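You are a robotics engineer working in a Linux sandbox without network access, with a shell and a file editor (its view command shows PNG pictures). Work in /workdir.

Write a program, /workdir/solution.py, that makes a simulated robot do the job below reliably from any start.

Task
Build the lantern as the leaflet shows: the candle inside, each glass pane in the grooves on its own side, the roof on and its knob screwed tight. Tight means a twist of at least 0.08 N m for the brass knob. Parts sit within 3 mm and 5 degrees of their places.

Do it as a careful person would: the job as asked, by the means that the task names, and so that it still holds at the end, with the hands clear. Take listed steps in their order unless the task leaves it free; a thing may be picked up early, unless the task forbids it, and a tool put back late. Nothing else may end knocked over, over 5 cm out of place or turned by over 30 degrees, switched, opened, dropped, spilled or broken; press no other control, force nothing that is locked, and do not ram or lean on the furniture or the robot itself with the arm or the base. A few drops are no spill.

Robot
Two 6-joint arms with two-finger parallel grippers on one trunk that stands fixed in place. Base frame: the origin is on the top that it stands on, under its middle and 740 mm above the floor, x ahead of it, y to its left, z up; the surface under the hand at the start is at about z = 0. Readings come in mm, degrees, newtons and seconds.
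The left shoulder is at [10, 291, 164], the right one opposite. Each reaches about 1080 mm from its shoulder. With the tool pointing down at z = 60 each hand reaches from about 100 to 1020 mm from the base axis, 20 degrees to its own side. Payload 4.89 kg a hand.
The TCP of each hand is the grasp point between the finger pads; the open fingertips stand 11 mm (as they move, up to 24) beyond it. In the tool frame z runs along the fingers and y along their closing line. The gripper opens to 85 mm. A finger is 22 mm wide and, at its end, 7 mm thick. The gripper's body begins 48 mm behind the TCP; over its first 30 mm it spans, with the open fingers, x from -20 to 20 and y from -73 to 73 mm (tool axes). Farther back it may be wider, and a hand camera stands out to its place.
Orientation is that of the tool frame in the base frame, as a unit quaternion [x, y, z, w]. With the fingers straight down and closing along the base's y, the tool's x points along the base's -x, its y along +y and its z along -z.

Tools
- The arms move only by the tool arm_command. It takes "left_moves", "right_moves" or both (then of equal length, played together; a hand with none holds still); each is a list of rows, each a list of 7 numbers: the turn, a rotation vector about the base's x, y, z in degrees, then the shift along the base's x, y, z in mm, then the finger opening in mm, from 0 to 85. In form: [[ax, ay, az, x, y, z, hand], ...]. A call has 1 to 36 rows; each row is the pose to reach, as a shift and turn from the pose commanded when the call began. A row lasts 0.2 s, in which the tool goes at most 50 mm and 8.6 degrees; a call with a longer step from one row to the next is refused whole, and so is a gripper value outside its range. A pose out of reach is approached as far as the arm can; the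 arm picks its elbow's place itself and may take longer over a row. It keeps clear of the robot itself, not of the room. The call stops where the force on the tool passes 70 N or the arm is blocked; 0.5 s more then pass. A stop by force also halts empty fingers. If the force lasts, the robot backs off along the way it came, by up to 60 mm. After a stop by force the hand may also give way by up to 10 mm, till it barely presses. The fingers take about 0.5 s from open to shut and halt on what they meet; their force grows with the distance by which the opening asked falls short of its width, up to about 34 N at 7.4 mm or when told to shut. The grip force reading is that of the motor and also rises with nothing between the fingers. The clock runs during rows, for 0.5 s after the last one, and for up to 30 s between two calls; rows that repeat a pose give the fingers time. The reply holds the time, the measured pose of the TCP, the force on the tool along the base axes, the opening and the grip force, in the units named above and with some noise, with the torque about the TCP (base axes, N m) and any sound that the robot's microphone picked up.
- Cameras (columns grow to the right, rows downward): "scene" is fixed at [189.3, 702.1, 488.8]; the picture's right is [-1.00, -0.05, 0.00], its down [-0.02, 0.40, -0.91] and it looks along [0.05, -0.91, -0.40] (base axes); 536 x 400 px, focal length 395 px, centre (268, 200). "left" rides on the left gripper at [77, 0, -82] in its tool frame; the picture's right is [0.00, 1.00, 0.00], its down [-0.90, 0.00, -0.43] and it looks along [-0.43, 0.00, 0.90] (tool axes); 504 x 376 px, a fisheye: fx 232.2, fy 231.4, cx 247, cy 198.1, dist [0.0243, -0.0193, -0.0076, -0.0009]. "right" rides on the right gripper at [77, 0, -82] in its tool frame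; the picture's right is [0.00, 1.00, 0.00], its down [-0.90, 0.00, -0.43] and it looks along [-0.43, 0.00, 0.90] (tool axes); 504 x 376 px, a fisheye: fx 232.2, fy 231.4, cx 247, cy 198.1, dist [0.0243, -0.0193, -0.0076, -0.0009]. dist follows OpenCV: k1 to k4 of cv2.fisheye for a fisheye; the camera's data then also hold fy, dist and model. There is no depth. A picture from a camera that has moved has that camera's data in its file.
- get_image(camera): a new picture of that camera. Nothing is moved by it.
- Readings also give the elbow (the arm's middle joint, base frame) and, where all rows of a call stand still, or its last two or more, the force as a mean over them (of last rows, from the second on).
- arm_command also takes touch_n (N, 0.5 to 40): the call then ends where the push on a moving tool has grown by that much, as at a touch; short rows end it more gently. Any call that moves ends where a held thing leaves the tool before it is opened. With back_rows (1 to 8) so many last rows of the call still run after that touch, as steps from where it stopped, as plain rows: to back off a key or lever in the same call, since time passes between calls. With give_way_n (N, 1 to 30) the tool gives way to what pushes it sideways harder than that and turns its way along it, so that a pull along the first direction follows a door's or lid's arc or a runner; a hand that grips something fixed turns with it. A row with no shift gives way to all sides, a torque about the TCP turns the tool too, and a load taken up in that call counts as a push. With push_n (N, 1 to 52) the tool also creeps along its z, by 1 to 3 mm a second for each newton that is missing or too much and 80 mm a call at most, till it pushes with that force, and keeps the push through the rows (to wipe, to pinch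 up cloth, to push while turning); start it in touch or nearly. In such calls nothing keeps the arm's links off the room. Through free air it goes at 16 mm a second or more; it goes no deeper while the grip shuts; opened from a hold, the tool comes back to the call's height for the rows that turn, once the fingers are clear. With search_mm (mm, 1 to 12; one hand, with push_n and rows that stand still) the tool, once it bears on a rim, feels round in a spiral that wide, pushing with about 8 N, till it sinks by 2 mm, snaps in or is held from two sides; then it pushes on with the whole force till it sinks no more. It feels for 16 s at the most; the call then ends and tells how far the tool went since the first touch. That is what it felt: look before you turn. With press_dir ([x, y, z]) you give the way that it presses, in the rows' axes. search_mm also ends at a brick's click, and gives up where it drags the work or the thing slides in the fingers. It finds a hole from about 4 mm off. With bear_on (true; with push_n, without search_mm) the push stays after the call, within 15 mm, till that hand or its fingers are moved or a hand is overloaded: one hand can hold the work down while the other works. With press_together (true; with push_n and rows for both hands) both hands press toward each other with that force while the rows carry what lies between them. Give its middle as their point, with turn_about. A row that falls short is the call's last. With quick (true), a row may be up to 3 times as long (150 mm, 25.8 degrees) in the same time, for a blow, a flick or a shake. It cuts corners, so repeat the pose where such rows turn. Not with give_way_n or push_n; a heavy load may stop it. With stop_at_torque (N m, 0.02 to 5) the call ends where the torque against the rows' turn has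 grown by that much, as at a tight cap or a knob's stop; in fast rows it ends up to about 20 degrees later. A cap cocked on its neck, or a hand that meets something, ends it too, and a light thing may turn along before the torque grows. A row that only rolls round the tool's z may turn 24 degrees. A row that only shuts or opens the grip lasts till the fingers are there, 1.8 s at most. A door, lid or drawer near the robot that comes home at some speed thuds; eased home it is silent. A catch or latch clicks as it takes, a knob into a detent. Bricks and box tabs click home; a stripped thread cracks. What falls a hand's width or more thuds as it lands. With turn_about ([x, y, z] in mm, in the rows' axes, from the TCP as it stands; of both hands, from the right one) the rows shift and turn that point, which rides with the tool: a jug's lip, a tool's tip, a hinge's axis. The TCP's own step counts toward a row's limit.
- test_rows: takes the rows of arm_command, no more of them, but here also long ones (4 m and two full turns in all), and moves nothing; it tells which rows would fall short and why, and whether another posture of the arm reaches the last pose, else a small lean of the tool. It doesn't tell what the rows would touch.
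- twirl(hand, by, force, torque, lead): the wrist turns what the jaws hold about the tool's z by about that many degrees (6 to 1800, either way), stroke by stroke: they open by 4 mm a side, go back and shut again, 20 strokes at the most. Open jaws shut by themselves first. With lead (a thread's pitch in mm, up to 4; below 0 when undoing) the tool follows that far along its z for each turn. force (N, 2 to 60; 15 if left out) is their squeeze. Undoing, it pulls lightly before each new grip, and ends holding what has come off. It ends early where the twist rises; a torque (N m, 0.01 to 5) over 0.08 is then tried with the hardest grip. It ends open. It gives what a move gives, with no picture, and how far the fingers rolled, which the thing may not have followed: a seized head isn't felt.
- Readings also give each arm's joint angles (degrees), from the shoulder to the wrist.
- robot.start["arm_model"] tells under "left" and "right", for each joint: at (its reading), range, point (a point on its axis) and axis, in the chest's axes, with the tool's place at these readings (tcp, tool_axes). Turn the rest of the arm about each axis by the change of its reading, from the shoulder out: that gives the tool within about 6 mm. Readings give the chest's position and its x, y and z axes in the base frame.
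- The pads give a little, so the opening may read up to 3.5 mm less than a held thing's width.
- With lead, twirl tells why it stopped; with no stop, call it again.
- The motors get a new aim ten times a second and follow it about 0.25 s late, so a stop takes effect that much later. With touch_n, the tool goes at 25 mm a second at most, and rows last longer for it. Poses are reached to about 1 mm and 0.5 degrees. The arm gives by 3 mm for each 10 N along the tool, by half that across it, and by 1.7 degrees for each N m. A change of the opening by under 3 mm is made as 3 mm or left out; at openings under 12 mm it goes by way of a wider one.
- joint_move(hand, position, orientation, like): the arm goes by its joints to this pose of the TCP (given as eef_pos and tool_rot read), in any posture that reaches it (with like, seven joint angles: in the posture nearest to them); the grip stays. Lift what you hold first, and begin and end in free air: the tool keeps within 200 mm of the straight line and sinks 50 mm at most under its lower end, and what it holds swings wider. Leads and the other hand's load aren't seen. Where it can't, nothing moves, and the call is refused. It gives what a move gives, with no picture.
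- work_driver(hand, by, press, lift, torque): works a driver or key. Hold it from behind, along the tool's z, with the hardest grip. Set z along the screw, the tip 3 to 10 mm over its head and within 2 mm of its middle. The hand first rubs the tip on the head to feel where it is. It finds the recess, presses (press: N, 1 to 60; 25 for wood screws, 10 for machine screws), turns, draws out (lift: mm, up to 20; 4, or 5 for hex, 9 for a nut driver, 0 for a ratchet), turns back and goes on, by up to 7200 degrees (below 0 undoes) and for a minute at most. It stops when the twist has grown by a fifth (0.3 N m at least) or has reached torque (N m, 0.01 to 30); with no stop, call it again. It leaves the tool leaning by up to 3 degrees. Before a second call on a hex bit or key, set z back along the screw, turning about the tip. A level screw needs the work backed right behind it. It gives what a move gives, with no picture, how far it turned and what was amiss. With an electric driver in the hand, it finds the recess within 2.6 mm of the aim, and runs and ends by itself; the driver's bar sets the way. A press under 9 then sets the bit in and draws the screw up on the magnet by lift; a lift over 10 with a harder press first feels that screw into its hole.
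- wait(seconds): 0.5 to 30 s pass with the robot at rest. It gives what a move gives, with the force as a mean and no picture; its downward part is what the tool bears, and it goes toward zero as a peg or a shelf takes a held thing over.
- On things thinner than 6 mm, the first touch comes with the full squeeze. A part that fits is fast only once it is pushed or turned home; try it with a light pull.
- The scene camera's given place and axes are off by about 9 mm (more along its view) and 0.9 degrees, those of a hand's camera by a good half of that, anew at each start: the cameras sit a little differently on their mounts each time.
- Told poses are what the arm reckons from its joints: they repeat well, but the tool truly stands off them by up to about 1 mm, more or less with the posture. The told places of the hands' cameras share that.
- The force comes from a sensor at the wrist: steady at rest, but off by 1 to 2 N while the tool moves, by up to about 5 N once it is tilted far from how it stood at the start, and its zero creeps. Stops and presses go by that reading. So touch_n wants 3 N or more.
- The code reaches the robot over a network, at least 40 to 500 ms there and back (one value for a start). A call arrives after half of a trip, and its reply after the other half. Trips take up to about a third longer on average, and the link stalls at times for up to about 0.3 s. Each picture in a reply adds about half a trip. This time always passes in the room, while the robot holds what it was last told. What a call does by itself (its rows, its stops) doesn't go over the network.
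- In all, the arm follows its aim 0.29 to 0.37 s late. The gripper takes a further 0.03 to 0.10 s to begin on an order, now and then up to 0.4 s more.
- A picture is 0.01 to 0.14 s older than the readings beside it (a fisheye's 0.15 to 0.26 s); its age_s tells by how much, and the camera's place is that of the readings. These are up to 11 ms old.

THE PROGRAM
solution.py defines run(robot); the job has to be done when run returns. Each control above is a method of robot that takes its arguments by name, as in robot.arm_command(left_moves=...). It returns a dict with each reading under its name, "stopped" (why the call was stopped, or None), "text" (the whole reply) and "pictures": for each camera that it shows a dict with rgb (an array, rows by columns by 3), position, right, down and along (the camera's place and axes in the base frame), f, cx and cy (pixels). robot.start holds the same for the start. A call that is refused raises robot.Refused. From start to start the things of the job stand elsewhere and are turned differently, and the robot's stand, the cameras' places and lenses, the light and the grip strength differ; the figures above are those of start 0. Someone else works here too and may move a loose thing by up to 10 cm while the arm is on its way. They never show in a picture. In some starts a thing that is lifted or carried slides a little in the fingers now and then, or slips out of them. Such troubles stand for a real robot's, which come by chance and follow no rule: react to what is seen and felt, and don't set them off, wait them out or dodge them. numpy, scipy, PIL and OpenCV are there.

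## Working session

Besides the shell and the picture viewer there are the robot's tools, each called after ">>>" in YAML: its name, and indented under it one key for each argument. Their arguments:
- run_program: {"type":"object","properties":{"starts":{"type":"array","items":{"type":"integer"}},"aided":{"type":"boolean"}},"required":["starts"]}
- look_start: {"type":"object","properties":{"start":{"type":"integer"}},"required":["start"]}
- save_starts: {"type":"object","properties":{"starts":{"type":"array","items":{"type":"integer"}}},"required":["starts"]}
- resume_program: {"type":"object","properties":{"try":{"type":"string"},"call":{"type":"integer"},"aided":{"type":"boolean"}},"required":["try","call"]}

Start 0 reads:
time_s: 0.0
left_eef_pos: [607.5, 65.0, 268.0]
left_tool_rot: [0.0, 1.0, 0.0, 0.0]
left_wrist_force: [0.0, 0.0, 0.0]
left_ft_torque: [0.0, 0.0, 0.0]
left_finger_gap: 85.1
left_gripper_force: 0.0
left_joint angles: [21.1, 20.6, 0.0, 76.9, 97.6, 90.0, 21.1]
left_elbow: [196.8, 360.1, 562.0]
right_eef_pos: [511.1, -339.4, 345.5]
right_tool_rot: [0.0, 1.0, 0.0, 0.0]
right_wrist_force: [0.0, 0.0, 0.0]
right_ft_torque: [0.0, 0.0, 0.0]
right_finger_gap: 85.1
right_gripper_force: 0.1
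right_joint angles: [-6.9, -7.2, 0.0, 96.9, 89.7, 90.0, -6.9]
right_elbow: [8.0, -406.9, 586.1]
chest position: [-0.0, -0.1, 163.9]
chest axes: [[1.0, -0.0002, 0.0], [0.0002, 1.0, 0.0], [0.0, 0.0, 1.0]]
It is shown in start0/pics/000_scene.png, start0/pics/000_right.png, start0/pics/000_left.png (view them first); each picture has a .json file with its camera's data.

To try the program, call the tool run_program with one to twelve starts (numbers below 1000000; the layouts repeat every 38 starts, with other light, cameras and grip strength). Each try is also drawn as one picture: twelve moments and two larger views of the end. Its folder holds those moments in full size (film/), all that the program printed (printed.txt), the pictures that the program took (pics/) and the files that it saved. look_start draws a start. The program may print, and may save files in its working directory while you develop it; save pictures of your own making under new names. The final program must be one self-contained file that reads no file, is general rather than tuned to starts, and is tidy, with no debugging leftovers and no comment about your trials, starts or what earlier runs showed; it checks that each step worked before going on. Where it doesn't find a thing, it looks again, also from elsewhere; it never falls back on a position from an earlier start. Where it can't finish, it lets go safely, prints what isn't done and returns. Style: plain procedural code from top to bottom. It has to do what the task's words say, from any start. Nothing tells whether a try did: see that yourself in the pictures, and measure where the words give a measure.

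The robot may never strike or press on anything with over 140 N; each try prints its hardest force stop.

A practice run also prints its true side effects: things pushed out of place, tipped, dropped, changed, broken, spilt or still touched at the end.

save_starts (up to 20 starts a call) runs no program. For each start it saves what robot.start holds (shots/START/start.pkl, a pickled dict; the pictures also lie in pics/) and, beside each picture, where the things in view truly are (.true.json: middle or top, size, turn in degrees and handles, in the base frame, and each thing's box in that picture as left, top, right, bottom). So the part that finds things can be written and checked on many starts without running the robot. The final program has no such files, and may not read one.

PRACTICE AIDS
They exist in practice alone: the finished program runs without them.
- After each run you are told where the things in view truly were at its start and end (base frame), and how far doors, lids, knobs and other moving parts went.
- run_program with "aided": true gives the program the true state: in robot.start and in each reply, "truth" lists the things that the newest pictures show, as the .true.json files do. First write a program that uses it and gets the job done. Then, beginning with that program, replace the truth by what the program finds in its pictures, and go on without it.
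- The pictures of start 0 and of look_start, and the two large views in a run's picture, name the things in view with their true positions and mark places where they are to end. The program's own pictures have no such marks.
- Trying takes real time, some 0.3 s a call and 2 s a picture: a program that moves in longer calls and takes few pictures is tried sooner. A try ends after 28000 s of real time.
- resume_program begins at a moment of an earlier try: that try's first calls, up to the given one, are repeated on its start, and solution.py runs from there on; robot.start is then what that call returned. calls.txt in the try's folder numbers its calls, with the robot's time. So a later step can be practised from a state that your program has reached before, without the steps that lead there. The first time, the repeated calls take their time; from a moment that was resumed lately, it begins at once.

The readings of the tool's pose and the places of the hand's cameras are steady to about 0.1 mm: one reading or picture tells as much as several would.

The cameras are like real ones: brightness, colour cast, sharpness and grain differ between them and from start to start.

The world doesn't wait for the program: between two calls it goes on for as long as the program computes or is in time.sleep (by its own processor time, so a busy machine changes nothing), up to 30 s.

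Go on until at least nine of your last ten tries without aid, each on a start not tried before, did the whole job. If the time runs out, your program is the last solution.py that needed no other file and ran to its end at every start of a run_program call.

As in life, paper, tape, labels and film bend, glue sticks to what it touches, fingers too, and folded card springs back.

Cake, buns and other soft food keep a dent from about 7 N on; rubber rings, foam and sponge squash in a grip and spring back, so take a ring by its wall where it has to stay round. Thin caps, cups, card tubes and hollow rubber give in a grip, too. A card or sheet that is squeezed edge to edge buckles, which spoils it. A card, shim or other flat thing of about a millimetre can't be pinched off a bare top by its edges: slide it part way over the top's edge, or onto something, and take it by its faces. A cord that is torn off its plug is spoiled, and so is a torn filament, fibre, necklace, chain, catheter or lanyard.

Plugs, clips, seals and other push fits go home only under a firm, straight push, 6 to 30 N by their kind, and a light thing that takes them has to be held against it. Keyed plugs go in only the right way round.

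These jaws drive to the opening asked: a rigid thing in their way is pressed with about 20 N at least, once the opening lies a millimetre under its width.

```bash
cd /workdir; ls -laR . | head -60; nproc; free -g; python3 -c "import numpy, scipy, cv2, PIL; print(numpy.__version__, scipy.__version__, cv2.__version__, PIL.__version__)"; python3 --version
```

```text
.:
total 16
drwxr-xr-x  4 agent agent 4096 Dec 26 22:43 .
drwxr-xr-x 22 root  root  4096 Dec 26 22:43 ..
drwxr-xr-x  2 agent agent 4096 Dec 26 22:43 pics
drwxr-xr-x  3 agent agent 4096 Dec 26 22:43 start0

./pics:
total 8
drwxr-xr-x 2 agent agent 4096 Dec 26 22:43 .
drwxr-xr-x 4 agent agent 4096 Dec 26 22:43 ..

./start0:
total 12
drwxr-xr-x 3 agent agent 4096 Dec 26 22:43 .
drwxr-xr-x 4 agent agent 4096 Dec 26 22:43 ..
drwxr-xr-x 2 agent agent 4096 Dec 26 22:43 pics

./start0/pics:
total 968
drwxr-xr-x 2 agent agent   4096 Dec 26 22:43 .
drwxr-xr-x 3 agent agent   4096 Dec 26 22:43 ..
-rw-r--r-- 1 agent agent    269 Jan  1  1970 000_left.json
-rw-r--r-- 1 agent agent 317056 Jan  1  1970 000_left.png
-rw-r--r-- 1 agent agent    270 Jan  1  1970 000_right.json
-rw-r--r-- 1 agent agent 305868 Jan  1  1970 000_right.png
-rw-r--r-- 1 agent agent    195 Jan  1  1970 000_scene.json
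-rw-r--r-- 1 agent agent 343020 Jan  1  1970 000_scene.png
2
               total        used        free      shared  buff/cache   available
Mem:               3           0           3           0           0           3
Swap:              0           0           0
2.3.5 1.16.1 4.12.0 12.3.0
Python 3.13.15
```

View /workdir/start0/pics/000_scene.png

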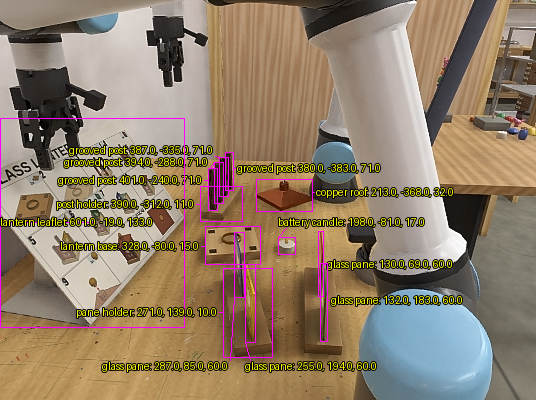

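View /workdir/start0/pics/000_right.png

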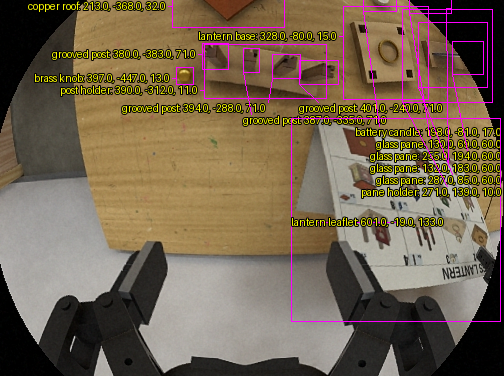

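View /workdir/start0/pics/000_left.png

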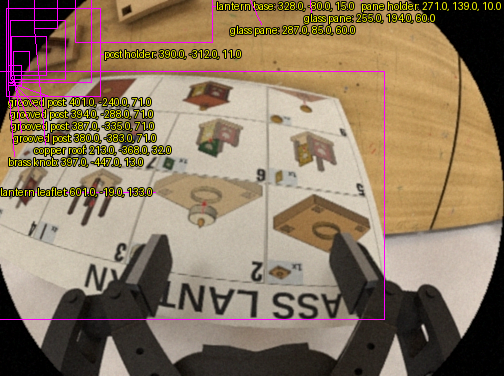

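>>> save_starts:
  starts: [0,1,2,3,4,5,6,7,8,9,10,11,12,13,14,15,16,17,18,19]

```text
shots/0: start.pkl, pics/000_scene.true.json, pics/000_right.true.json, pics/000_left.true.json
shots/1: start.pkl, pics/000_scene.true.json, pics/000_right.true.json, pics/000_left.true.json
shots/2: start.pkl, pics/000_scene.true.json, pics/000_right.true.json, pics/000_left.true.json
shots/3: start.pkl, pics/000_scene.true.json, pics/000_right.true.json, pics/000_left.true.json
shots/4: start.pkl, pics/000_scene.true.json, pics/000_right.true.json, pics/000_left.true.json
shots/5: start.pkl, pics/000_scene.true.json, pics/000_right.true.json, pics/000_left.true.json
shots/6: start.pkl, pics/000_scene.true.json, pics/000_right.true.json, pics/000_left.true.json
shots/7: start.pkl, pics/000_scene.true.json, pics/000_right.true.json, pics/000_left.true.json
shots/8: start.pkl, pics/000_scene.true.json, pics/000_right.true.json, pics/000_left.true.json
shots/9: start.pkl, pics/000_scene.true.json, pics/000_right.true.json, pics/000_left.true.json
shots/10: start.pkl, pics/000_scene.true.json, pics/000_right.true.json, pics/000_left.true.json
shots/11: start.pkl, pics/000_scene.true.json, pics/000_right.true.json, pics/000_left.true.json
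shots/12: start.pkl, pics/000_scene.true.json, pics/000_right.true.json, pics/000_left.true.json
shots/13: start.pkl, pics/000_scene.true.json, pics/000_right.true.json, pics/000_left.true.json
shots/14: start.pkl, pics/000_scene.true.json, pics/000_right.true.json, pics/000_left.true.json
shots/15: start.pkl, pics/000_scene.true.json, pics/000_right.true.json, pics/000_left.true.json
shots/16: start.pkl, pics/000_scene.true.json, pics/000_right.true.json, pics/000_left.true.json
shots/17: start.pkl, pics/000_scene.true.json, pics/000_right.true.json, pics/000_left.true.json
shots/18: start.pkl, pics/000_scene.true.json, pics/000_right.true.json, pics/000_left.true.json
shots/19: start.pkl, pics/000_scene.true.json, pics/000_right.true.json, pics/000_left.true.json
```

```bash
cd /workdir; cat start0/pics/*.json; echo; ls -R shots | head -40
```

```text
{"position": [530.5, 65.8, 350.2], "right": [0.0005, 1.0, 0.0023], "down": [0.9027, -0.0015, 0.4303], "along": [0.4303, 0.0018, -0.9027], "f": 232.2, "cx": 247.0, "cy": 198.1, "fy": 231.4, "dist": [0.0243, -0.0193, -0.0076, -0.0009], "model": "fisheye", "age_s": 0.226}{"position": [434.3, -339.9, 427.5], "right": [0.0005, 1.0, 0.003], "down": [0.9029, -0.0018, 0.4297], "along": [0.4297, 0.0025, -0.9029], "f": 232.2, "cx": 247.0, "cy": 198.1, "fy": 231.4, "dist": [0.0243, -0.0193, -0.0076, -0.0009], "model": "fisheye", "age_s": 0.175}{"position": [189.3, 702.1, 488.8], "right": [-0.9985, -0.0543, 0.0], "down": [-0.022, 0.4038, -0.9146], "along": [0.0497, -0.9132, -0.4044], "f": 394.6, "cx": 268.0, "cy": 200.0, "age_s": 0.038}
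shots:
0
1
10
11
12
13
14
15
16
17
18
19
2
3
4
5
6
7
8
9

shots/0:
pics
start.pkl

shots/0/pics:
000_left.json
000_left.png
000_left.true.json
000_right.json
000_right.png
000_right.true.json
000_scene.json
000_scene.png
000_scene.true.json

shots/1:
pics
start.pkl
```

>>> save_starts:
  starts: [20,21,22,23,24,25,26,27,28,29,30,31,32,33,34,35,36,37]

```text
shots/20: start.pkl, pics/000_scene.true.json, pics/000_right.true.json, pics/000_left.true.json
shots/21: start.pkl, pics/000_scene.true.json, pics/000_right.true.json, pics/000_left.true.json
shots/22: start.pkl, pics/000_scene.true.json, pics/000_right.true.json, pics/000_left.true.json
shots/23: start.pkl, pics/000_scene.true.json, pics/000_right.true.json, pics/000_left.true.json
shots/24: start.pkl, pics/000_scene.true.json, pics/000_right.true.json, pics/000_left.true.json
shots/25: start.pkl, pics/000_scene.true.json, pics/000_right.true.json, pics/000_left.true.json
shots/26: start.pkl, pics/000_scene.true.json, pics/000_right.true.json, pics/000_left.true.json
shots/27: start.pkl, pics/000_scene.true.json, pics/000_right.true.json, pics/000_left.true.json
shots/28: start.pkl, pics/000_scene.true.json, pics/000_right.true.json, pics/000_left.true.json
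shots/29: start.pkl, pics/000_scene.true.json, pics/000_right.true.json, pics/000_left.true.json
shots/30: start.pkl, pics/000_scene.true.json, pics/000_right.true.json, pics/000_left.true.json
shots/31: start.pkl, pics/000_scene.true.json, pics/000_right.true.json, pics/000_left.true.json
shots/32: start.pkl, pics/000_scene.true.json, pics/000_right.true.json, pics/000_left.true.json
shots/33: start.pkl, pics/000_scene.true.json, pics/000_right.true.json, pics/000_left.true.json
shots/34: start.pkl, pics/000_scene.true.json, pics/000_right.true.json, pics/000_left.true.json
shots/35: start.pkl, pics/000_scene.true.json, pics/000_right.true.json, pics/000_left.true.json
shots/36: start.pkl, pics/000_scene.true.json, pics/000_right.true.json, pics/000_left.true.json
shots/37: start.pkl, pics/000_scene.true.json, pics/000_right.true.json, pics/000_left.true.json
```

```bash
cd /workdir; cat shots/0/pics/000_scene.true.json; echo; cat shots/0/pics/000_right.true.json; echo; python3 -c "
import pickle
d=pickle.load(open('shots/0/start.pkl','rb'))
for k,v in d.items():
    if k=='pictures':
        for c,p in v.items(): print(c,{a:(b if a!='rgb' else b.shape) for a,b in p.items()})
    else: print(k,':',v)
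"
```

```text
{"time_s": 0.0, "things": [{"name": "lantern base", "centre": [328.0, -80.0, 15.0], "size": [120.0, 120.0, 29.0], "yaw": -77.0, "tilt": 0, "foot_top_z": [0.0, 29.0], "box": [205, 226, 260, 264]}, {"name": "grooved post", "centre": [401.0, -240.0, 71.0], "size": [16.0, 16.0, 130.0], "yaw": 82.0, "tilt": 0, "foot_top_z": [6.0, 136.0], "box": [208, 168, 217, 210]}, {"name": "grooved post", "centre": [394.0, -288.0, 71.0], "size": [16.0, 16.0, 130.0], "yaw": 172.0, "tilt": 0, "foot_top_z": [6.0, 136.0], "box": [214, 162, 223, 203]}, {"name": "grooved post", "centre": [387.0, -335.0, 71.0], "size": [16.0, 16.0, 130.0], "yaw": 82.0, "tilt": 0, "foot_top_z": [6.0, 136.0], "box": [219, 157, 228, 196]}, {"name": "grooved post", "centre": [380.0, -383.0, 71.0], "size": [16.0, 16.0, 130.0], "yaw": 172.0, "tilt": 0, "foot_top_z": [6.0, 136.0], "box": [225, 152, 233, 190]}, {"name": "battery candle", "centre": [198.0, -81.0, 17.0], "size": [38.0, 38.0, 33.0], "yaw": 165.0, "tilt": 0, "foot_top_z": [0.0, 33.0], "box": [278, 237, 295, 254]}, {"name": "glass pane", "centre": [130.0, 69.0, 60.0], "size": [82.0, 3.0, 108.0], "yaw": -91.0, "tilt": 2, "foot_top_z": [6.0, 114.0], "box": [318, 231, 323, 296]}, {"name": "glass pane", "centre": [255.0, 194.0, 60.0], "size": [82.0, 3.0, 108.0], "yaw": -75.0, "tilt": 2, "foot_top_z": [6.0, 114.0], "box": [245, 264, 255, 342]}, {"name": "glass pane", "centre": [132.0, 183.0, 60.0], "size": [82.0, 3.0, 108.0], "yaw": -91.0, "tilt": 2, "foot_top_z": [6.0, 114.0], "box": [320, 263, 327, 341]}, {"name": "glass pane", "centre": [287.0, 85.0, 60.0], "size": [82.0, 3.0, 108.0], "yaw": -75.0, "tilt": 2, "foot_top_z": [6.0, 114.0], "box": [234, 232, 244, 297]}, {"name": "copper roof", "centre": [213.0, -368.0, 32.0], "size": [120.0, 120.0, 64.0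], "yaw": -139.0, "tilt": 0, "foot_top_z": [0.0, 64.0], "box": [256, 179, 312, 211]}, {"name": "brass knob", "centre": [397.0, -447.0, 13.0], "size": [26.0, 26.0, 26.0], "yaw": 119.0, "tilt": 0, "foot_top_z": [0.0, 26.0]}, {"name": "lantern leaflet", "centre": [601.0, -19.0, 133.0], "size": [420.0, 193.0, 265.0], "yaw": -98.0, "tilt": 0, "foot_top_z": [0.0, 265.0], "box": [0, 118, 184, 327]}, {"name": "post holder", "centre": [390.0, -312.0, 11.0], "size": [190.0, 64.0, 22.0], "yaw": -98.0, "tilt": 0, "foot_top_z": [0.0, 22.0], "box": [200, 186, 242, 221]}, {"name": "pane holder", "centre": [271.0, 139.0, 10.0], "size": [216.0, 60.0, 20.0], "yaw": -75.0, "tilt": 0, "foot_top_z": [0.0, 20.0], "box": [223, 268, 272, 357]}]}
{"time_s": 0.0, "things": [{"name": "lantern base", "centre": [328.0, -80.0, 15.0], "size": [120.0, 120.0, 29.0], "yaw": -77.0, "tilt": 0, "foot_top_z": [0.0, 29.0], "box": [343, 6, 428, 99]}, {"name": "grooved post", "centre": [401.0, -240.0, 71.0], "size": [16.0, 16.0, 130.0], "yaw": 82.0, "tilt": 0, "foot_top_z": [6.0, 136.0], "box": [299, 60, 338, 84]}, {"name": "grooved post", "centre": [394.0, -288.0, 71.0], "size": [16.0, 16.0, 130.0], "yaw": 172.0, "tilt": 0, "foot_top_z": [6.0, 136.0], "box": [272, 54, 300, 78]}, {"name": "grooved post", "centre": [387.0, -335.0, 71.0], "size": [16.0, 16.0, 130.0], "yaw": 82.0, "tilt": 0, "foot_top_z": [6.0, 136.0], "box": [243, 48, 259, 72]}, {"name": "grooved post", "centre": [380.0, -383.0, 71.0], "size": [16.0, 16.0, 130.0], "yaw": 172.0, "tilt": 0, "foot_top_z": [6.0, 136.0], "box": [202, 43, 228, 69]}, {"name": "battery candle", "centre": [198.0, -81.0, 17.0], "size": [38.0, 38.0, 33.0], "yaw": 165.0, "tilt": 0, "foot_top_z": [0.0, 33.0], "box": [363, -17, 396, 11]}, {"name": "glass pane", "centre": [130.0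, 69.0, 60.0], "size": [82.0, 3.0, 108.0], "yaw": -91.0, "tilt": 2, "foot_top_z": [6.0, 114.0], "box": [409, -19, 451, 13]}, {"name": "glass pane", "centre": [255.0, 194.0, 60.0], "size": [82.0, 3.0, 108.0], "yaw": -75.0, "tilt": 2, "foot_top_z": [6.0, 114.0], "box": [452, 41, 483, 74]}, {"name": "glass pane", "centre": [132.0, 183.0, 60.0], "size": [82.0, 3.0, 108.0], "yaw": -91.0, "tilt": 2, "foot_top_z": [6.0, 114.0], "box": [446, 8, 451, 13]}, {"name": "glass pane", "centre": [287.0, 85.0, 60.0], "size": [82.0, 3.0, 108.0], "yaw": -75.0, "tilt": 2, "foot_top_z": [6.0, 114.0], "box": [418, 22, 487, 87]}, {"name": "copper roof", "centre": [213.0, -368.0, 32.0], "size": [120.0, 120.0, 64.0], "yaw": -139.0, "tilt": 0, "foot_top_z": [0.0, 64.0], "box": [172, -49, 284, 27]}, {"name": "brass knob", "centre": [397.0, -447.0, 13.0], "size": [26.0, 26.0, 26.0], "yaw": 119.0, "tilt": 0, "foot_top_z": [0.0, 26.0], "box": [176, 67, 193, 84]}, {"name": "lantern leaflet", "centre": [601.0, -19.0, 133.0], "size": [420.0, 193.0, 265.0], "yaw": -98.0, "tilt": 0, "foot_top_z": [0.0, 265.0], "box": [291, 118, 500, 321]}, {"name": "post holder", "centre": [390.0, -312.0, 11.0], "size": [190.0, 64.0, 22.0], "yaw": -98.0, "tilt": 0, "foot_top_z": [0.0, 22.0], "box": [204, 44, 326, 98]}, {"name": "pane holder", "centre": [271.0, 139.0, 10.0], "size": [216.0, 60.0, 20.0], "yaw": -75.0, "tilt": 0, "foot_top_z": [0.0, 20.0], "box": [402, 9, 492, 102]}]}
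stopped : None
text : time_s: 0.0
left_eef_pos: [607.5, 65.0, 268.0]
left_tool_rot: [0.0, 1.0, 0.0, 0.0]
left_wrist_force: [0.0, 0.0, 0.0]
left_ft_torque: [0.0, 0.0, 0.0]
left_finger_gap: 85.1
left_gripper_force: 0.0
left_joint angles: [21.1, 20.6, 0.0, 76.9, 97.6, 90.0, 21.1]
left_elbow: [196.8, 360.1, 562.0]
right_eef_pos: [511.1, -339.4, 345.5]
right_tool_rot: [0.0, 1.0, 0.0, 0.0]
right_wrist_force: [0.0, 0.0, 0.0]
right_ft_torque: [0.0, 0.0, 0.0]
right_finger_gap: 85.1
right_gripper_force: 0.1
right_joint angles: [-6.9, -7.2, 0.0, 96.9, 89.7, 90.0, -6.9]
right_elbow: [8.0, -406.9, 586.1]
chest position: [-0.0, -0.1, 163.9]
chest axes: [[1.0, -0.0002, 0.0], [0.0002, 1.0, 0.0], [0.0, 0.0, 1.0]]
time_s : 0.0
left_eef_pos : [607.5, 65.0, 268.0]
left_tool_rot : [0.0, 1.0, 0.0, 0.0]
left_wrist_force : [0.0, 0.0, 0.0]
left_ft_torque : [0.0, 0.0, 0.0]
left_finger_gap : 85.1
left_gripper_force : 0.0
left_joint angles : [21.1, 20.6, 0.0, 76.9, 97.6, 90.0, 21.1]
left_elbow : [196.8, 360.1, 562.0]
right_eef_pos : [511.1, -339.4, 345.5]
right_tool_rot : [0.0, 1.0, 0.0, 0.0]
right_wrist_force : [0.0, 0.0, 0.0]
right_ft_torque : [0.0, 0.0, 0.0]
right_finger_gap : 85.1
right_gripper_force : 0.1
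right_joint angles : [-6.9, -7.2, 0.0, 96.9, 89.7, 90.0, -6.9]
right_elbow : [8.0, -406.9, 586.1]
chest position : [-0.0, -0.1, 163.9]
chest axes : [[1.0, -0.0002, 0.0], [0.0002, 1.0, 0.0], [0.0, 0.0, 1.0]]
scene {'position': array([189.3, 702.1, 488.8]), 'right': array([-0.9985, -0.0543,  0.    ]), 'down': array([-0.022 ,  0.4038, -0.9146]), 'along': array([ 0.0497, -0.9132, -0.4044]), 'f': 394.6, 'cx': 268.0, 'cy': 200.0, 'age_s': 0.038, 'rgb': (400, 536, 3)}
right {'position': array([ 434.3, -339.9,  427.5]), 'right': array([5.e-04, 1.e+00, 3.e-03]), 'down': array([ 0.9029, -0.0018,  0.4297]), 'along': array([ 0.4297,  0.0025, -0.9029]), 'f': 232.2, 'cx': 247.0, 'cy': 198.1, 'fy': 231.4, 'dist': array([ 0.0243, -0.0193, -0.0076, -0.0009]), 'model': 'fisheye', 'age_s': 0.175, 'rgb': (376, 504, 3)}
left {'position': array([530.5,  65.8, 350.2]), 'right': array([5.0e-04, 1.0e+00, 2.3e-03]), 'down': array([ 0.9027, -0.0015,  0.4303]), 'along': array([ 0.4303,  0.0018, -0.9027]), 'f': 232.2, 'cx': 247.0, 'cy': 198.1, 'fy': 231.4, 'dist': array([ 0.0243, -0.0193, -0.0076, -0.0009]), 'model': 'fisheye', 'age_s': 0.226, 'rgb': (376, 504, 3)}
arm_model : {'left': {'at': [21.09, 20.64, 0.0, 76.93, 97.59, 89.98, 21.08], 'range': [[-170.0, 170.0], [-95.0, 112.0], [0.0, 0.0], [2.0, 164.0], [-66.0, 273.0], [-170.0, 170.0], [-175.0, 175.0]], 'point': [[60.0, 420.0, 0.0], [10.3, 291.2, 0.0], [10.3, 291.2, 0.0], [197.2, 359.6, 397.8], [559.8, 219.8, 346.1], [514.1, 101.3, 346.1], [607.4, 65.2, 246.2]], 'axis': [[0.0, 0.0, -1.0], [0.3598, 0.933, 0.0], [0.0, 0.0, 0.0], [0.3598, 0.933, 0.0], [-0.3598, -0.933, 0.0], [0.933, -0.3598, 0.0004], [-0.0002, 0.0004, 1.0]], 'slides': [False, False, False, False, False, False, False], 'tcp': [607.5, 65.2, 104.1], 'tool_axes': [[-1.0, 0.0002, -0.0002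], [0.0002, 1.0, -0.0004], [0.0002, -0.0004, -1.0]]}, 'right': {'at': [-6.88, -7.25, 0.0, 96.94, 89.67, 89.99, -6.87], 'range': [[-170.0, 170.0], [-95.0, 112.0], [0.0, 0.0], [2.0, 164.0], [-66.0, 273.0], [-170.0, 170.0], [-175.0, 175.0]], 'point': [[60.0, -420.0, 0.0], [76.5, -283.0, 0.0], [76.5, -283.0, 0.0], [7.6, -406.6, 421.6], [396.8, -453.6, 423.8], [412.0, -327.5, 423.8], [511.2, -339.4, 323.7]], 'axis': [[0.0, 0.0, 1.0], [0.1198, 0.9928, 0.0], [0.0, 0.0, 0.0], [0.1198, 0.9928, 0.0], [-0.1198, -0.9928, 0.0], [-0.9928, 0.1198, 0.0004], [-0.0003, 0.0002, -1.0]], 'slides': [False, False, False, False, False, False, False], 'tcp': [511.2, -339.4, 181.7], 'tool_axes': [[-1.0, 0.0002, 0.0003], [0.0002, 1.0, 0.0002], [-0.0003, 0.0002, -1.0]]}}
```

```bash
cd /workdir; mkdir -p tmp dev; python3 -c "
import json
for s in range(38):
    seen={}
    for c in ['scene','right','left']:
        d=json.load(open(f'shots/{s}/pics/000_{c}.true.json'))
        for t in d['things']:
            seen[(t['name'],tuple(t['centre']))]=t
    print('---',s)
    if s<6:
      for k,t in seen.items():
        print('  ',t['name'],t['centre'],t['size'],t['yaw'],t['tilt'],[x for x in t if x not in ('name','centre','size','yaw','tilt','foot_top_z','box')])
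    else:
      print('; '.join(f\"{t['name'].split()[-1]} {t['centre'][0]:.0f},{t['centre'][1]:.0f},{t['yaw']:.0f}\" for t in seen.values()))
"
python3 -c "
from PIL import Image
for s in [0,1]:
  for c in ['scene','left','right']:
    im=Image.open(f'shots/{s}/pics/000_{c}.png'); im.resize((im.width*3,im.height*3),Image.LANCZOS).save(f'tmp/s{s}_{c}.png')
"
```

```text
--- 0
   lantern base [328.0, -80.0, 15.0] [120.0, 120.0, 29.0] -77.0 0 []
   grooved post [401.0, -240.0, 71.0] [16.0, 16.0, 130.0] 82.0 0 []
   grooved post [394.0, -288.0, 71.0] [16.0, 16.0, 130.0] 172.0 0 []
   grooved post [387.0, -335.0, 71.0] [16.0, 16.0, 130.0] 82.0 0 []
   grooved post [380.0, -383.0, 71.0] [16.0, 16.0, 130.0] 172.0 0 []
   battery candle [198.0, -81.0, 17.0] [38.0, 38.0, 33.0] 165.0 0 []
   glass pane [130.0, 69.0, 60.0] [82.0, 3.0, 108.0] -91.0 2 []
   glass pane [255.0, 194.0, 60.0] [82.0, 3.0, 108.0] -75.0 2 []
   glass pane [132.0, 183.0, 60.0] [82.0, 3.0, 108.0] -91.0 2 []
   glass pane [287.0, 85.0, 60.0] [82.0, 3.0, 108.0] -75.0 2 []
   copper roof [213.0, -368.0, 32.0] [120.0, 120.0, 64.0] -139.0 0 []
   brass knob [397.0, -447.0, 13.0] [26.0, 26.0, 26.0] 119.0 0 []
   lantern leaflet [601.0, -19.0, 133.0] [420.0, 193.0, 265.0] -98.0 0 []
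   post holder [390.0, -312.0, 11.0] [190.0, 64.0, 22.0] -98.0 0 []
   pane holder [271.0, 139.0, 10.0] [216.0, 60.0, 20.0] -75.0 0 []
--- 1
   lantern base [231.0, -83.0, 15.0] [120.0, 120.0, 29.0] -30.0 0 []
   grooved post [403.0, -126.0, 71.0] [16.0, 16.0, 130.0] 107.0 0 []
   grooved post [417.0, -172.0, 71.0] [16.0, 16.0, 130.0] -163.0 0 []
   grooved post [432.0, -218.0, 71.0] [16.0, 16.0, 130.0] 107.0 0 []
   grooved post [446.0, -263.0, 71.0] [16.0, 16.0, 130.0] -163.0 0 []
   battery candle [424.0, -51.0, 17.0] [38.0, 38.0, 33.0] -78.0 0 []
   glass pane [181.0, 72.0, 60.0] [82.0, 3.0, 108.0] -84.0 2 []
   glass pane [301.0, 323.0, 60.0] [82.0, 3.0, 108.0] -98.0 2 []
   glass pane [168.0, 186.0, 60.0] [82.0, 3.0, 108.0] -84.0 2 []
   glass pane [289.0, 209.0, 60.0] [82.0, 3.0, 108.0] -98.0 2 []
   copper roof [240.0, -268.0, 32.0] [120.0, 120.0, 64.0] -124.0 0 []
   brass knob [327.0, 77.0, 13.0] [26.0, 26.0, 26.0] -52.0 0 []
   lantern leaflet [641.0, -62.0, 133.0] [420.0, 193.0, 265.0] -93.0 0 []
   post holder [424.0, -195.0, 11.0] [190.0, 64.0, 22.0] -73.0 0 []
   pane holder [295.0, 266.0, 10.0] [216.0, 60.0, 20.0] -98.0 0 []
--- 2
   lantern base [368.0, -22.0, 15.0] [120.0, 120.0, 29.0] -86.0 0 []
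   grooved post [316.0, -147.0, 71.0] [16.0, 16.0, 130.0] 128.0 0 []
   grooved post [346.0, -185.0, 71.0] [16.0, 16.0, 130.0] -142.0 0 []
   grooved post [375.0, -223.0, 71.0] [16.0, 16.0, 130.0] 128.0 0 []
   grooved post [405.0, -261.0, 71.0] [16.0, 16.0, 130.0] -142.0 0 []
   battery candle [163.0, 48.0, 17.0] [38.0, 38.0, 33.0] -11.0 0 []
   glass pane [164.0, 259.0, 60.0] [82.0, 3.0, 108.0] -103.0 2 []
   glass pane [327.0, 224.0, 60.0] [82.0, 3.0, 108.0] -110.0 2 []
   glass pane [190.0, 370.0, 60.0] [82.0, 3.0, 108.0] -103.0 2 []
   glass pane [292.0, 116.0, 60.0] [82.0, 3.0, 108.0] -110.0 2 []
   copper roof [184.0, -227.0, 32.0] [120.0, 120.0, 64.0] 175.0 0 []
   brass knob [49.0, 115.0, 13.0] [26.0, 26.0, 26.0] 80.0 0 []
   lantern leaflet [596.0, 18.0, 133.0] [420.0, 193.0, 265.0] -98.0 0 []
   pane holder [309.0, 170.0, 10.0] [216.0, 60.0, 20.0] -110.0 0 []
   post holder [360.0, -204.0, 11.0] [190.0, 64.0, 22.0] -52.0 0 []
--- 3
   lantern base [216.0, 68.0, 15.0] [120.0, 120.0, 29.0] 129.0 0 []
   grooved post [397.0, -56.0, 71.0] [16.0, 16.0, 130.0] 101.0 0 []
   grooved post [406.0, -103.0, 71.0] [16.0, 16.0, 130.0] -169.0 0 []
   grooved post [415.0, -150.0, 71.0] [16.0, 16.0, 130.0] 101.0 0 []
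   grooved post [425.0, -197.0, 71.0] [16.0, 16.0, 130.0] -169.0 0 []
   battery candle [442.0, 117.0, 17.0] [38.0, 38.0, 33.0] 39.0 0 []
   glass pane [277.0, 265.0, 60.0] [82.0, 3.0, 108.0] -67.0 2 []
   glass pane [412.0, 351.0, 60.0] [82.0, 3.0, 108.0] -102.0 2 []
   glass pane [232.0, 369.0, 60.0] [82.0, 3.0, 108.0] -67.0 2 []
   glass pane [390.0, 239.0, 60.0] [82.0, 3.0, 108.0] -102.0 2 []
   copper roof [248.0, -169.0, 32.0] [120.0, 120.0, 64.0] -97.0 0 []
   brass knob [360.0, 114.0, 13.0] [26.0, 26.0, 26.0] -32.0 0 []
   lantern leaflet [634.0, -38.0, 133.0] [420.0, 193.0, 265.0] -80.0 0 []
   post holder [411.0, -126.0, 11.0] [190.0, 64.0, 22.0] -79.0 0 []
   pane holder [401.0, 295.0, 10.0] [216.0, 60.0, 20.0] -102.0 0 []
--- 4
   lantern base [184.0, -25.0, 15.0] [120.0, 120.0, 29.0] 136.0 0 []
   grooved post [391.0, -66.0, 71.0] [16.0, 16.0, 130.0] 83.0 0 []
   grooved post [385.0, -114.0, 71.0] [16.0, 16.0, 130.0] 173.0 0 []
   grooved post [379.0, -162.0, 71.0] [16.0, 16.0, 130.0] 83.0 0 []
   grooved post [374.0, -209.0, 71.0] [16.0, 16.0, 130.0] 173.0 0 []
   battery candle [436.0, 36.0, 17.0] [38.0, 38.0, 33.0] -73.0 0 []
   glass pane [195.0, 245.0, 60.0] [82.0, 3.0, 108.0] -91.0 2 []
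   glass pane [396.0, 362.0, 60.0] [82.0, 3.0, 108.0] -89.0 2 []
   glass pane [198.0, 359.0, 60.0] [82.0, 3.0, 108.0] -91.0 2 []
   glass pane [401.0, 248.0, 60.0] [82.0, 3.0, 108.0] -89.0 2 []
   copper roof [147.0, -232.0, 32.0] [120.0, 120.0, 64.0] -154.0 0 []
   brass knob [340.0, -294.0, 13.0] [26.0, 26.0, 26.0] 127.0 0 []
   lantern leaflet [641.0, 45.0, 133.0] [420.0, 193.0, 265.0] -84.0 0 []
   post holder [382.0, -138.0, 11.0] [190.0, 64.0, 22.0] -97.0 0 []
   pane holder [399.0, 305.0, 10.0] [216.0, 60.0, 20.0] -89.0 0 []
--- 5
   lantern base [299.0, 53.0, 15.0] [120.0, 120.0, 29.0] -172.0 0 []
   grooved post [380.0, -121.0, 71.0] [16.0, 16.0, 130.0] 101.0 0 []
   grooved post [389.0, -168.0, 71.0] [16.0, 16.0, 130.0] -169.0 0 []
   grooved post [398.0, -215.0, 71.0] [16.0, 16.0, 130.0] 101.0 0 []
   grooved post [407.0, -262.0, 71.0] [16.0, 16.0, 130.0] -169.0 0 []
   battery candle [240.0, -140.0, 17.0] [38.0, 38.0, 33.0] -114.0 0 []
   glass pane [163.0, 166.0, 60.0] [82.0, 3.0, 108.0] -71.0 2 []
   glass pane [277.0, 309.0, 60.0] [82.0, 3.0, 108.0] -94.0 2 []
   glass pane [130.0, 275.0, 60.0] [82.0, 3.0, 108.0] -71.0 3 []
   glass pane [271.0, 195.0, 60.0] [82.0, 3.0, 108.0] -94.0 2 []
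   copper roof [188.0, -287.0, 32.0] [120.0, 120.0, 64.0] 137.0 0 []
   brass knob [402.0, 108.0, 13.0] [26.0, 26.0, 26.0] 67.0 0 []
   pane holder [274.0, 252.0, 10.0] [216.0, 60.0, 20.0] -94.0 0 []
   pane holder [146.0, 220.0, 10.0] [216.0, 60.0, 20.0] -71.0 0 []
   lantern leaflet [593.0, 27.0, 133.0] [420.0, 193.0, 265.0] -79.0 0 []
   post holder [394.0, -192.0, 11.0] [190.0, 64.0, 22.0] -79.0 0 []
--- 6
base 277,-13,125; post 423,-75,93; post 426,-123,-177; post 429,-171,93; post 431,-219,-177; candle 402,82,-93; pane 199,235,-88; pane 289,336,-83; pane 195,349,-88; pane 306,223,-83; roof 206,-240,27; knob 381,200,-54; leaflet 619,143,-82; holder 427,-147,-87; holder 297,280,-83
--- 7
base 357,-20,-117; post 380,-220,67; post 361,-265,157; post 342,-309,67; post 323,-353,157; candle 164,-45,-176; pane 202,78,-58; pane 323,272,-54; pane 142,175,-58; pane 391,181,-54; roof 117,-212,45; knob 109,-30,-160; leaflet 620,9,-78; holder 357,226,-54; holder 351,-287,-113
--- 8
base 257,10,3; post 365,-178,93; post 368,-225,-177; post 371,-273,93; post 374,-321,-177; candle 281,-101,22; pane 268,212,-62; pane 397,267,-77; pane 215,312,-62; pane 426,156,-77; roof 198,-242,17; knob 444,-138,-143; leaflet 644,44,-84; holder 411,211,-77; holder 369,-249,-87; holder 240,261,-62
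--- 9
base 358,46,107; post 414,-137,72; post 399,-182,162; post 385,-228,72; post 370,-274,162; candle 164,77,48; pane 186,179,-101; pane 334,316,-97; pane 208,290,-101; pane 323,203,-97; roof 95,-164,-151; knob 239,20,85; leaflet 609,56,-82; holder 392,-205,-108
--- 10
base 262,1,-101; post 350,-159,110; post 367,-204,-160; post 383,-249,110; post 400,-294,-160; candle 380,26,0; pane 188,261,-110; pane 386,303,-95; pane 227,368,-110; pane 378,189,-95; roof 232,-245,93; knob 403,-45,6; leaflet 578,129,-94; holder 375,-227,-70; holder 382,246,-95; holder 206,315,-110
--- 11
base 170,163,142; post 326,-62,93; post 329,-110,-177; post 332,-158,93; post 334,-206,-177; candle 398,-294,-16; pane 277,319,-88; pane 404,251,-109; pane 273,433,-88; pane 369,143,-109; roof 139,-122,133; knob 378,32,-63; leaflet 600,126,-98; holder 387,197,-109; holder 330,-134,-87; holder 274,376,-88
--- 12
base 188,-64,-82; post 438,-78,76; post 427,-124,166; post 416,-171,76; post 405,-218,166; candle 114,-190,-109; pane 234,167,-65; pane 389,178,-73; pane 185,270,-65; pane 425,70,-73; roof 272,-325,102; knob 85,-127,-151; holder 421,-148,-104; leaflet 637,47,-101; holder 407,124,-73
--- 13
base 314,53,130; post 382,-115,84; post 377,-163,174; post 373,-211,84; post 368,-259,174; candle 534,-289,-136; pane 108,170,-105; pane 409,351,-91; pane 137,280,-105; pane 409,237,-91; roof 248,-214,84; knob 107,27,-156; holder 409,294,-91; holder 121,225,-105; leaflet 608,54,-92; holder 375,-187,-96
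--- 14
base 235,67,-88; post 465,-53,73; post 450,-99,163; post 436,-145,73; post 422,-191,163; candle 196,196,-14; pane 227,305,-74; pane 335,410,-96; pane 196,414,-74; pane 326,296,-96; roof 92,-238,-28; knob 364,196,-121; leaflet 640,48,-86; holder 443,-122,-107; holder 331,353,-96; holder 210,359,-74
--- 15
base 319,-15,76; post 406,-174,76; post 394,-220,166; post 382,-267,76; post 370,-313,166; candle 112,-173,66; pane 240,175,-105; pane 436,250,-84; pane 269,286,-105; pane 452,137,-84; roof 227,-345,20; knob 458,-412,-136; leaflet 622,-95,-96; holder 444,194,-84; holder 388,-243,-104
--- 16
base 220,-55,-129; post 388,-199,86; post 384,-247,176; post 380,-295,86; post 376,-343,176; candle 349,-33,-59; pane 180,149,-88; pane 427,180,-83; pane 177,263,-88; pane 445,67,-83; roof 253,-256,169; knob 342,37,18; holder 436,124,-83; leaflet 623,-39,-90; holder 382,-271,-94; holder 177,206,-88
--- 17
base 306,20,-149; post 430,-113,71; post 414,-158,161; post 399,-204,71; post 383,-249,161; candle 188,155,-29; pane 265,256,-62; pane 381,370,-92; pane 211,357,-62; pane 380,256,-92; roof 252,-266,11; knob 430,120,-28; leaflet 609,11,-97; holder 407,-181,-109; holder 381,313,-92
--- 18
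base 262,-36,145; post 370,-222,103; post 381,-268,-167; post 392,-315,103; post 403,-362,-167; candle 451,-88,-128; pane 251,169,-89; pane 449,257,-89; pane 249,283,-89; pane 454,143,-89; roof 110,-247,121; knob 552,-338,81; leaflet 639,35,-92; holder 451,200,-89; holder 387,-292,-77; holder 249,226,-89
--- 19
base 107,167,-1; post 324,-86,93; post 326,-134,-177; post 328,-182,93; post 331,-230,-177; candle 252,33,168; pane 229,267,-89; pane 348,316,-95; pane 228,381,-89; pane 341,202,-95; roof 88,-167,-143; knob 211,91,77; leaflet 536,75,-82; holder 327,-158,-87; holder 344,259,-95; holder 227,324,-89
--- 20
base 388,39,81; post 388,-107,98; post 395,-154,-172; post 402,-202,98; post 408,-249,-172; candle 253,-93,-168; pane 108,119,-99; pane 420,290,-94; pane 125,232,-99; pane 415,176,-94; roof 137,-227,-50; knob 511,-345,-167; holder 417,233,-94; leaflet 618,-57,-87; holder 398,-178,-82; holder 115,176,-99
--- 21
base 425,-12,155; post 407,-192,92; post 409,-240,-178; post 410,-288,92; post 412,-336,-178; candle 159,-145,-72; pane 236,121,-72; pane 409,291,-120; pane 201,230,-72; pane 354,191,-120; roof 234,-261,-96; knob 210,-47,-12; leaflet 636,19,-91; holder 410,-264,-88; holder 382,241,-120
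--- 22
base 197,63,173; post 387,-119,99; post 395,-166,-171; post 403,-213,99; post 410,-261,-171; candle 384,13,-100; pane 262,214,-74; pane 349,253,-91; pane 231,323,-74; pane 351,139,-91; roof 217,-110,-171; knob 485,245,125; leaflet 611,-10,-92; holder 399,-190,-81; holder 350,196,-91; holder 245,268,-74
--- 23
base 222,-4,96; post 421,-128,101; post 430,-175,-169; post 439,-222,101; post 449,-269,-169; candle 338,-8,-139; pane 256,173,-103; pane 428,206,-85; pane 281,284,-103; pane 440,92,-85; roof 145,-178,-33; knob 107,124,-16; leaflet 605,-101,-91; holder 435,-199,-79; holder 434,149,-85; holder 267,229,-103
--- 24
base 255,-22,39; post 394,-143,94; post 397,-191,-176; post 400,-238,94; post 403,-286,-176; candle 396,11,34; pane 132,157,-115; pane 403,250,-89; pane 181,260,-115; pane 407,136,-89; roof 257,-306,-54; knob 397,-81,179; holder 398,-214,-86; holder 405,193,-89; leaflet 594,16,-96
--- 25
base 140,59,92; post 390,-136,89; post 389,-184,179; post 389,-232,89; post 388,-280,179; candle 181,-78,-46; pane 165,225,-129; pane 367,332,-60; pane 236,314,-129; pane 427,235,-60; roof 66,-204,-86; knob 389,1,72; leaflet 631,76,-88; holder 397,284,-60; holder 389,-208,-91
--- 26
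base 326,-20,-165; post 381,-143,99; post 388,-191,-171; post 396,-238,99; post 404,-285,-171; candle 264,-141,-93; pane 145,193,-114; pane 332,307,-103; pane 191,297,-114; pane 309,195,-103; roof 142,-8,95; knob 564,-196,-9; leaflet 611,62,-77; holder 320,251,-103; holder 392,-214,-81
--- 27
base 398,82,99; post 379,-39,109; post 394,-84,-161; post 410,-130,109; post 426,-175,-161; candle 171,83,-27; pane 233,212,-85; pane 382,339,-93; pane 223,326,-85; pane 378,225,-93; roof 210,-223,76; knob 107,41,-94; leaflet 599,65,-88; holder 402,-107,-71; holder 380,282,-93
--- 28
base 319,-15,-1; post 339,-141,102; post 349,-188,-168; post 359,-235,102; post 370,-282,-168; candle 277,123,23; pane 243,233,-85; pane 351,310,-88; pane 233,346,-85; pane 358,196,-88; roof 181,-247,-143; knob 102,0,112; leaflet 538,76,-89; holder 355,253,-88; holder 354,-212,-78; holder 237,289,-85
--- 29
base 325,-51,-73; post 340,-204,92; post 342,-251,-178; post 344,-299,92; post 346,-347,-178; candle 174,-185,109; pane 212,174,-85; pane 337,292,-85; pane 201,288,-85; pane 349,178,-85; roof 135,-75,-169; leaflet 566,20,-102; holder 343,-275,-88; holder 343,235,-85
--- 30
base 259,38,-73; post 414,-120,70; post 398,-165,160; post 381,-210,70; post 365,-255,160; pane 219,213,-89; pane 395,139,-83; pane 216,327,-89; pane 412,26,-83; roof 202,-296,-56; knob 247,-86,-53; leaflet 595,-42,-87; holder 389,-188,-110; holder 404,83,-83
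--- 31
base 180,137,170; post 370,-81,106; post 382,-127,-164; post 395,-173,106; post 408,-220,-164; candle 251,-18,-118; pane 248,314,-89; pane 382,392,-112; pane 246,428,-89; pane 341,285,-112; roof 169,-218,24; knob 370,193,-44; holder 362,338,-112; leaflet 626,25,-102; holder 246,371,-89; holder 389,-150,-74
--- 32
base 169,48,-131; post 384,-113,90; post 384,-161,-180; post 384,-209,90; post 385,-257,-180; candle 399,60,86; pane 209,297,-109; pane 367,374,-64; pane 247,405,-109; pane 420,274,-64; roof 208,-136,-124; knob 228,-262,-51; holder 393,324,-64; leaflet 620,161,-95; holder 384,-185,-90; holder 227,351,-109
--- 33
base 173,125,157; post 289,-77,89; post 288,-125,179; post 287,-173,89; post 286,-221,179; candle 373,-189,-176; pane 208,297,-81; pane 372,296,-86; pane 191,410,-81; pane 383,182,-86; roof 155,-71,-20; knob 285,24,63; leaflet 556,175,-88; holder 377,239,-86; holder 287,-149,-91
--- 34
base 419,-158,179; post 363,-263,91; post 364,-311,-179; post 365,-359,91; post 366,-407,-179; candle 259,-531,-38; pane 112,19,-98; pane 238,94,-63; pane 128,132,-98; pane 293,-6,-63; roof 244,-286,88; knob 182,-147,-17; leaflet 632,-114,-82; holder 364,-335,-89; holder 265,44,-63
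--- 35
base 398,-132,-163; post 446,-306,78; post 436,-353,168; post 427,-400,78; post 417,-447,168; candle 237,-97,146; pane 169,36,-73; pane 348,135,-109; pane 137,145,-73; pane 313,27,-109; roof 259,-460,58; knob 246,-318,167; leaflet 617,-56,-90; holder 431,-377,-102; holder 331,81,-109
--- 36
base 348,-36,-104; post 361,-176,104; post 372,-222,-166; post 384,-269,104; post 395,-316,-166; candle 154,12,-99; pane 256,174,-96; pane 413,256,-115; pane 267,287,-96; pane 366,152,-115; roof 187,-224,176; knob 224,43,-108; leaflet 622,16,-96; holder 378,-246,-76; holder 389,204,-115; holder 260,231,-96
--- 37
base 178,-63,35; post 347,-101,99; post 355,-149,-171; post 363,-196,99; post 370,-243,-171; candle 142,129,-63; pane 264,94,-85; pane 396,244,-94; pane 253,207,-85; pane 391,130,-94; roof 91,-248,151; knob 487,-381,-85; leaflet 603,-104,-72; holder 393,187,-94; holder 359,-172,-81; holder 257,150,-85
```

View /workdir/tmp/s0_scene.png

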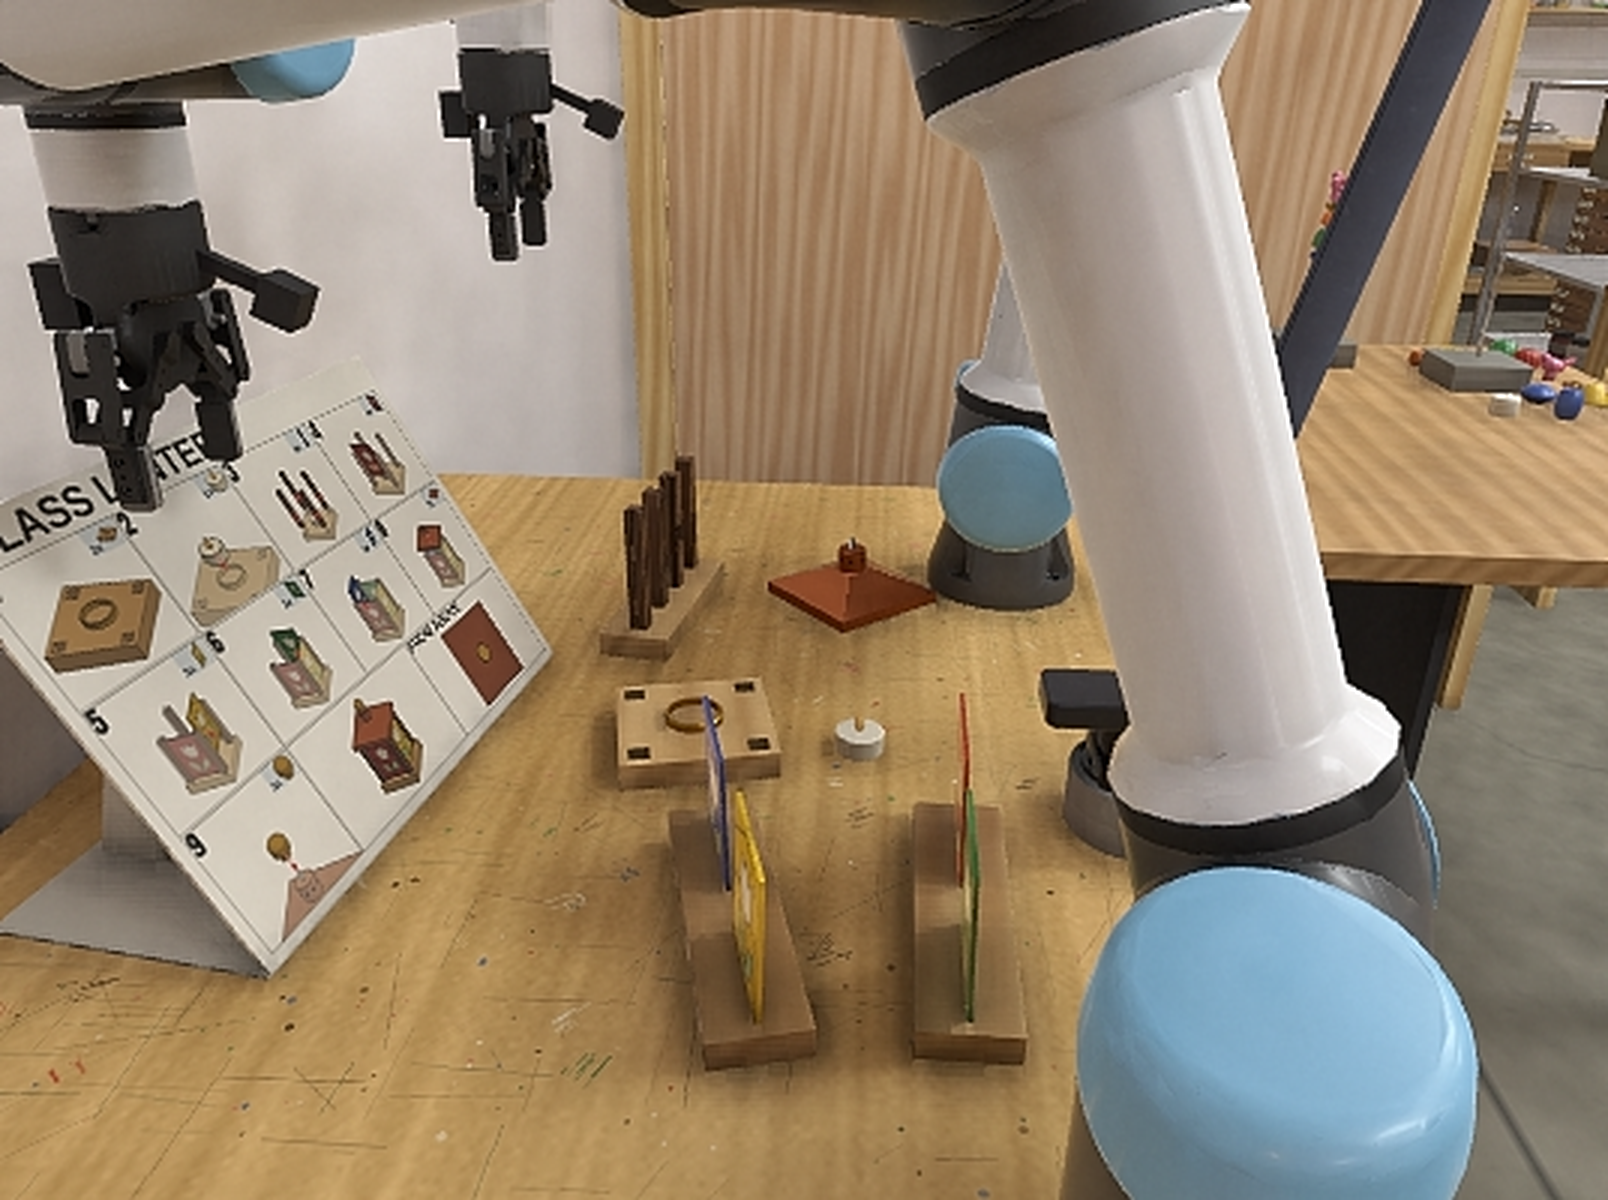

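```bash
cd /workdir; python3 -c "
from PIL import Image
for g in range(2):
  W=Image.new('RGB',(536*3,400*3))
  for i in range(9):
    s=1+g*9+i
    W.paste(Image.open(f'shots/{s}/pics/000_scene.png'),((i%3)*536,(i//3)*400))
  W.save(f'tmp/m{g}.png')
"
```

```text
(no output)
```

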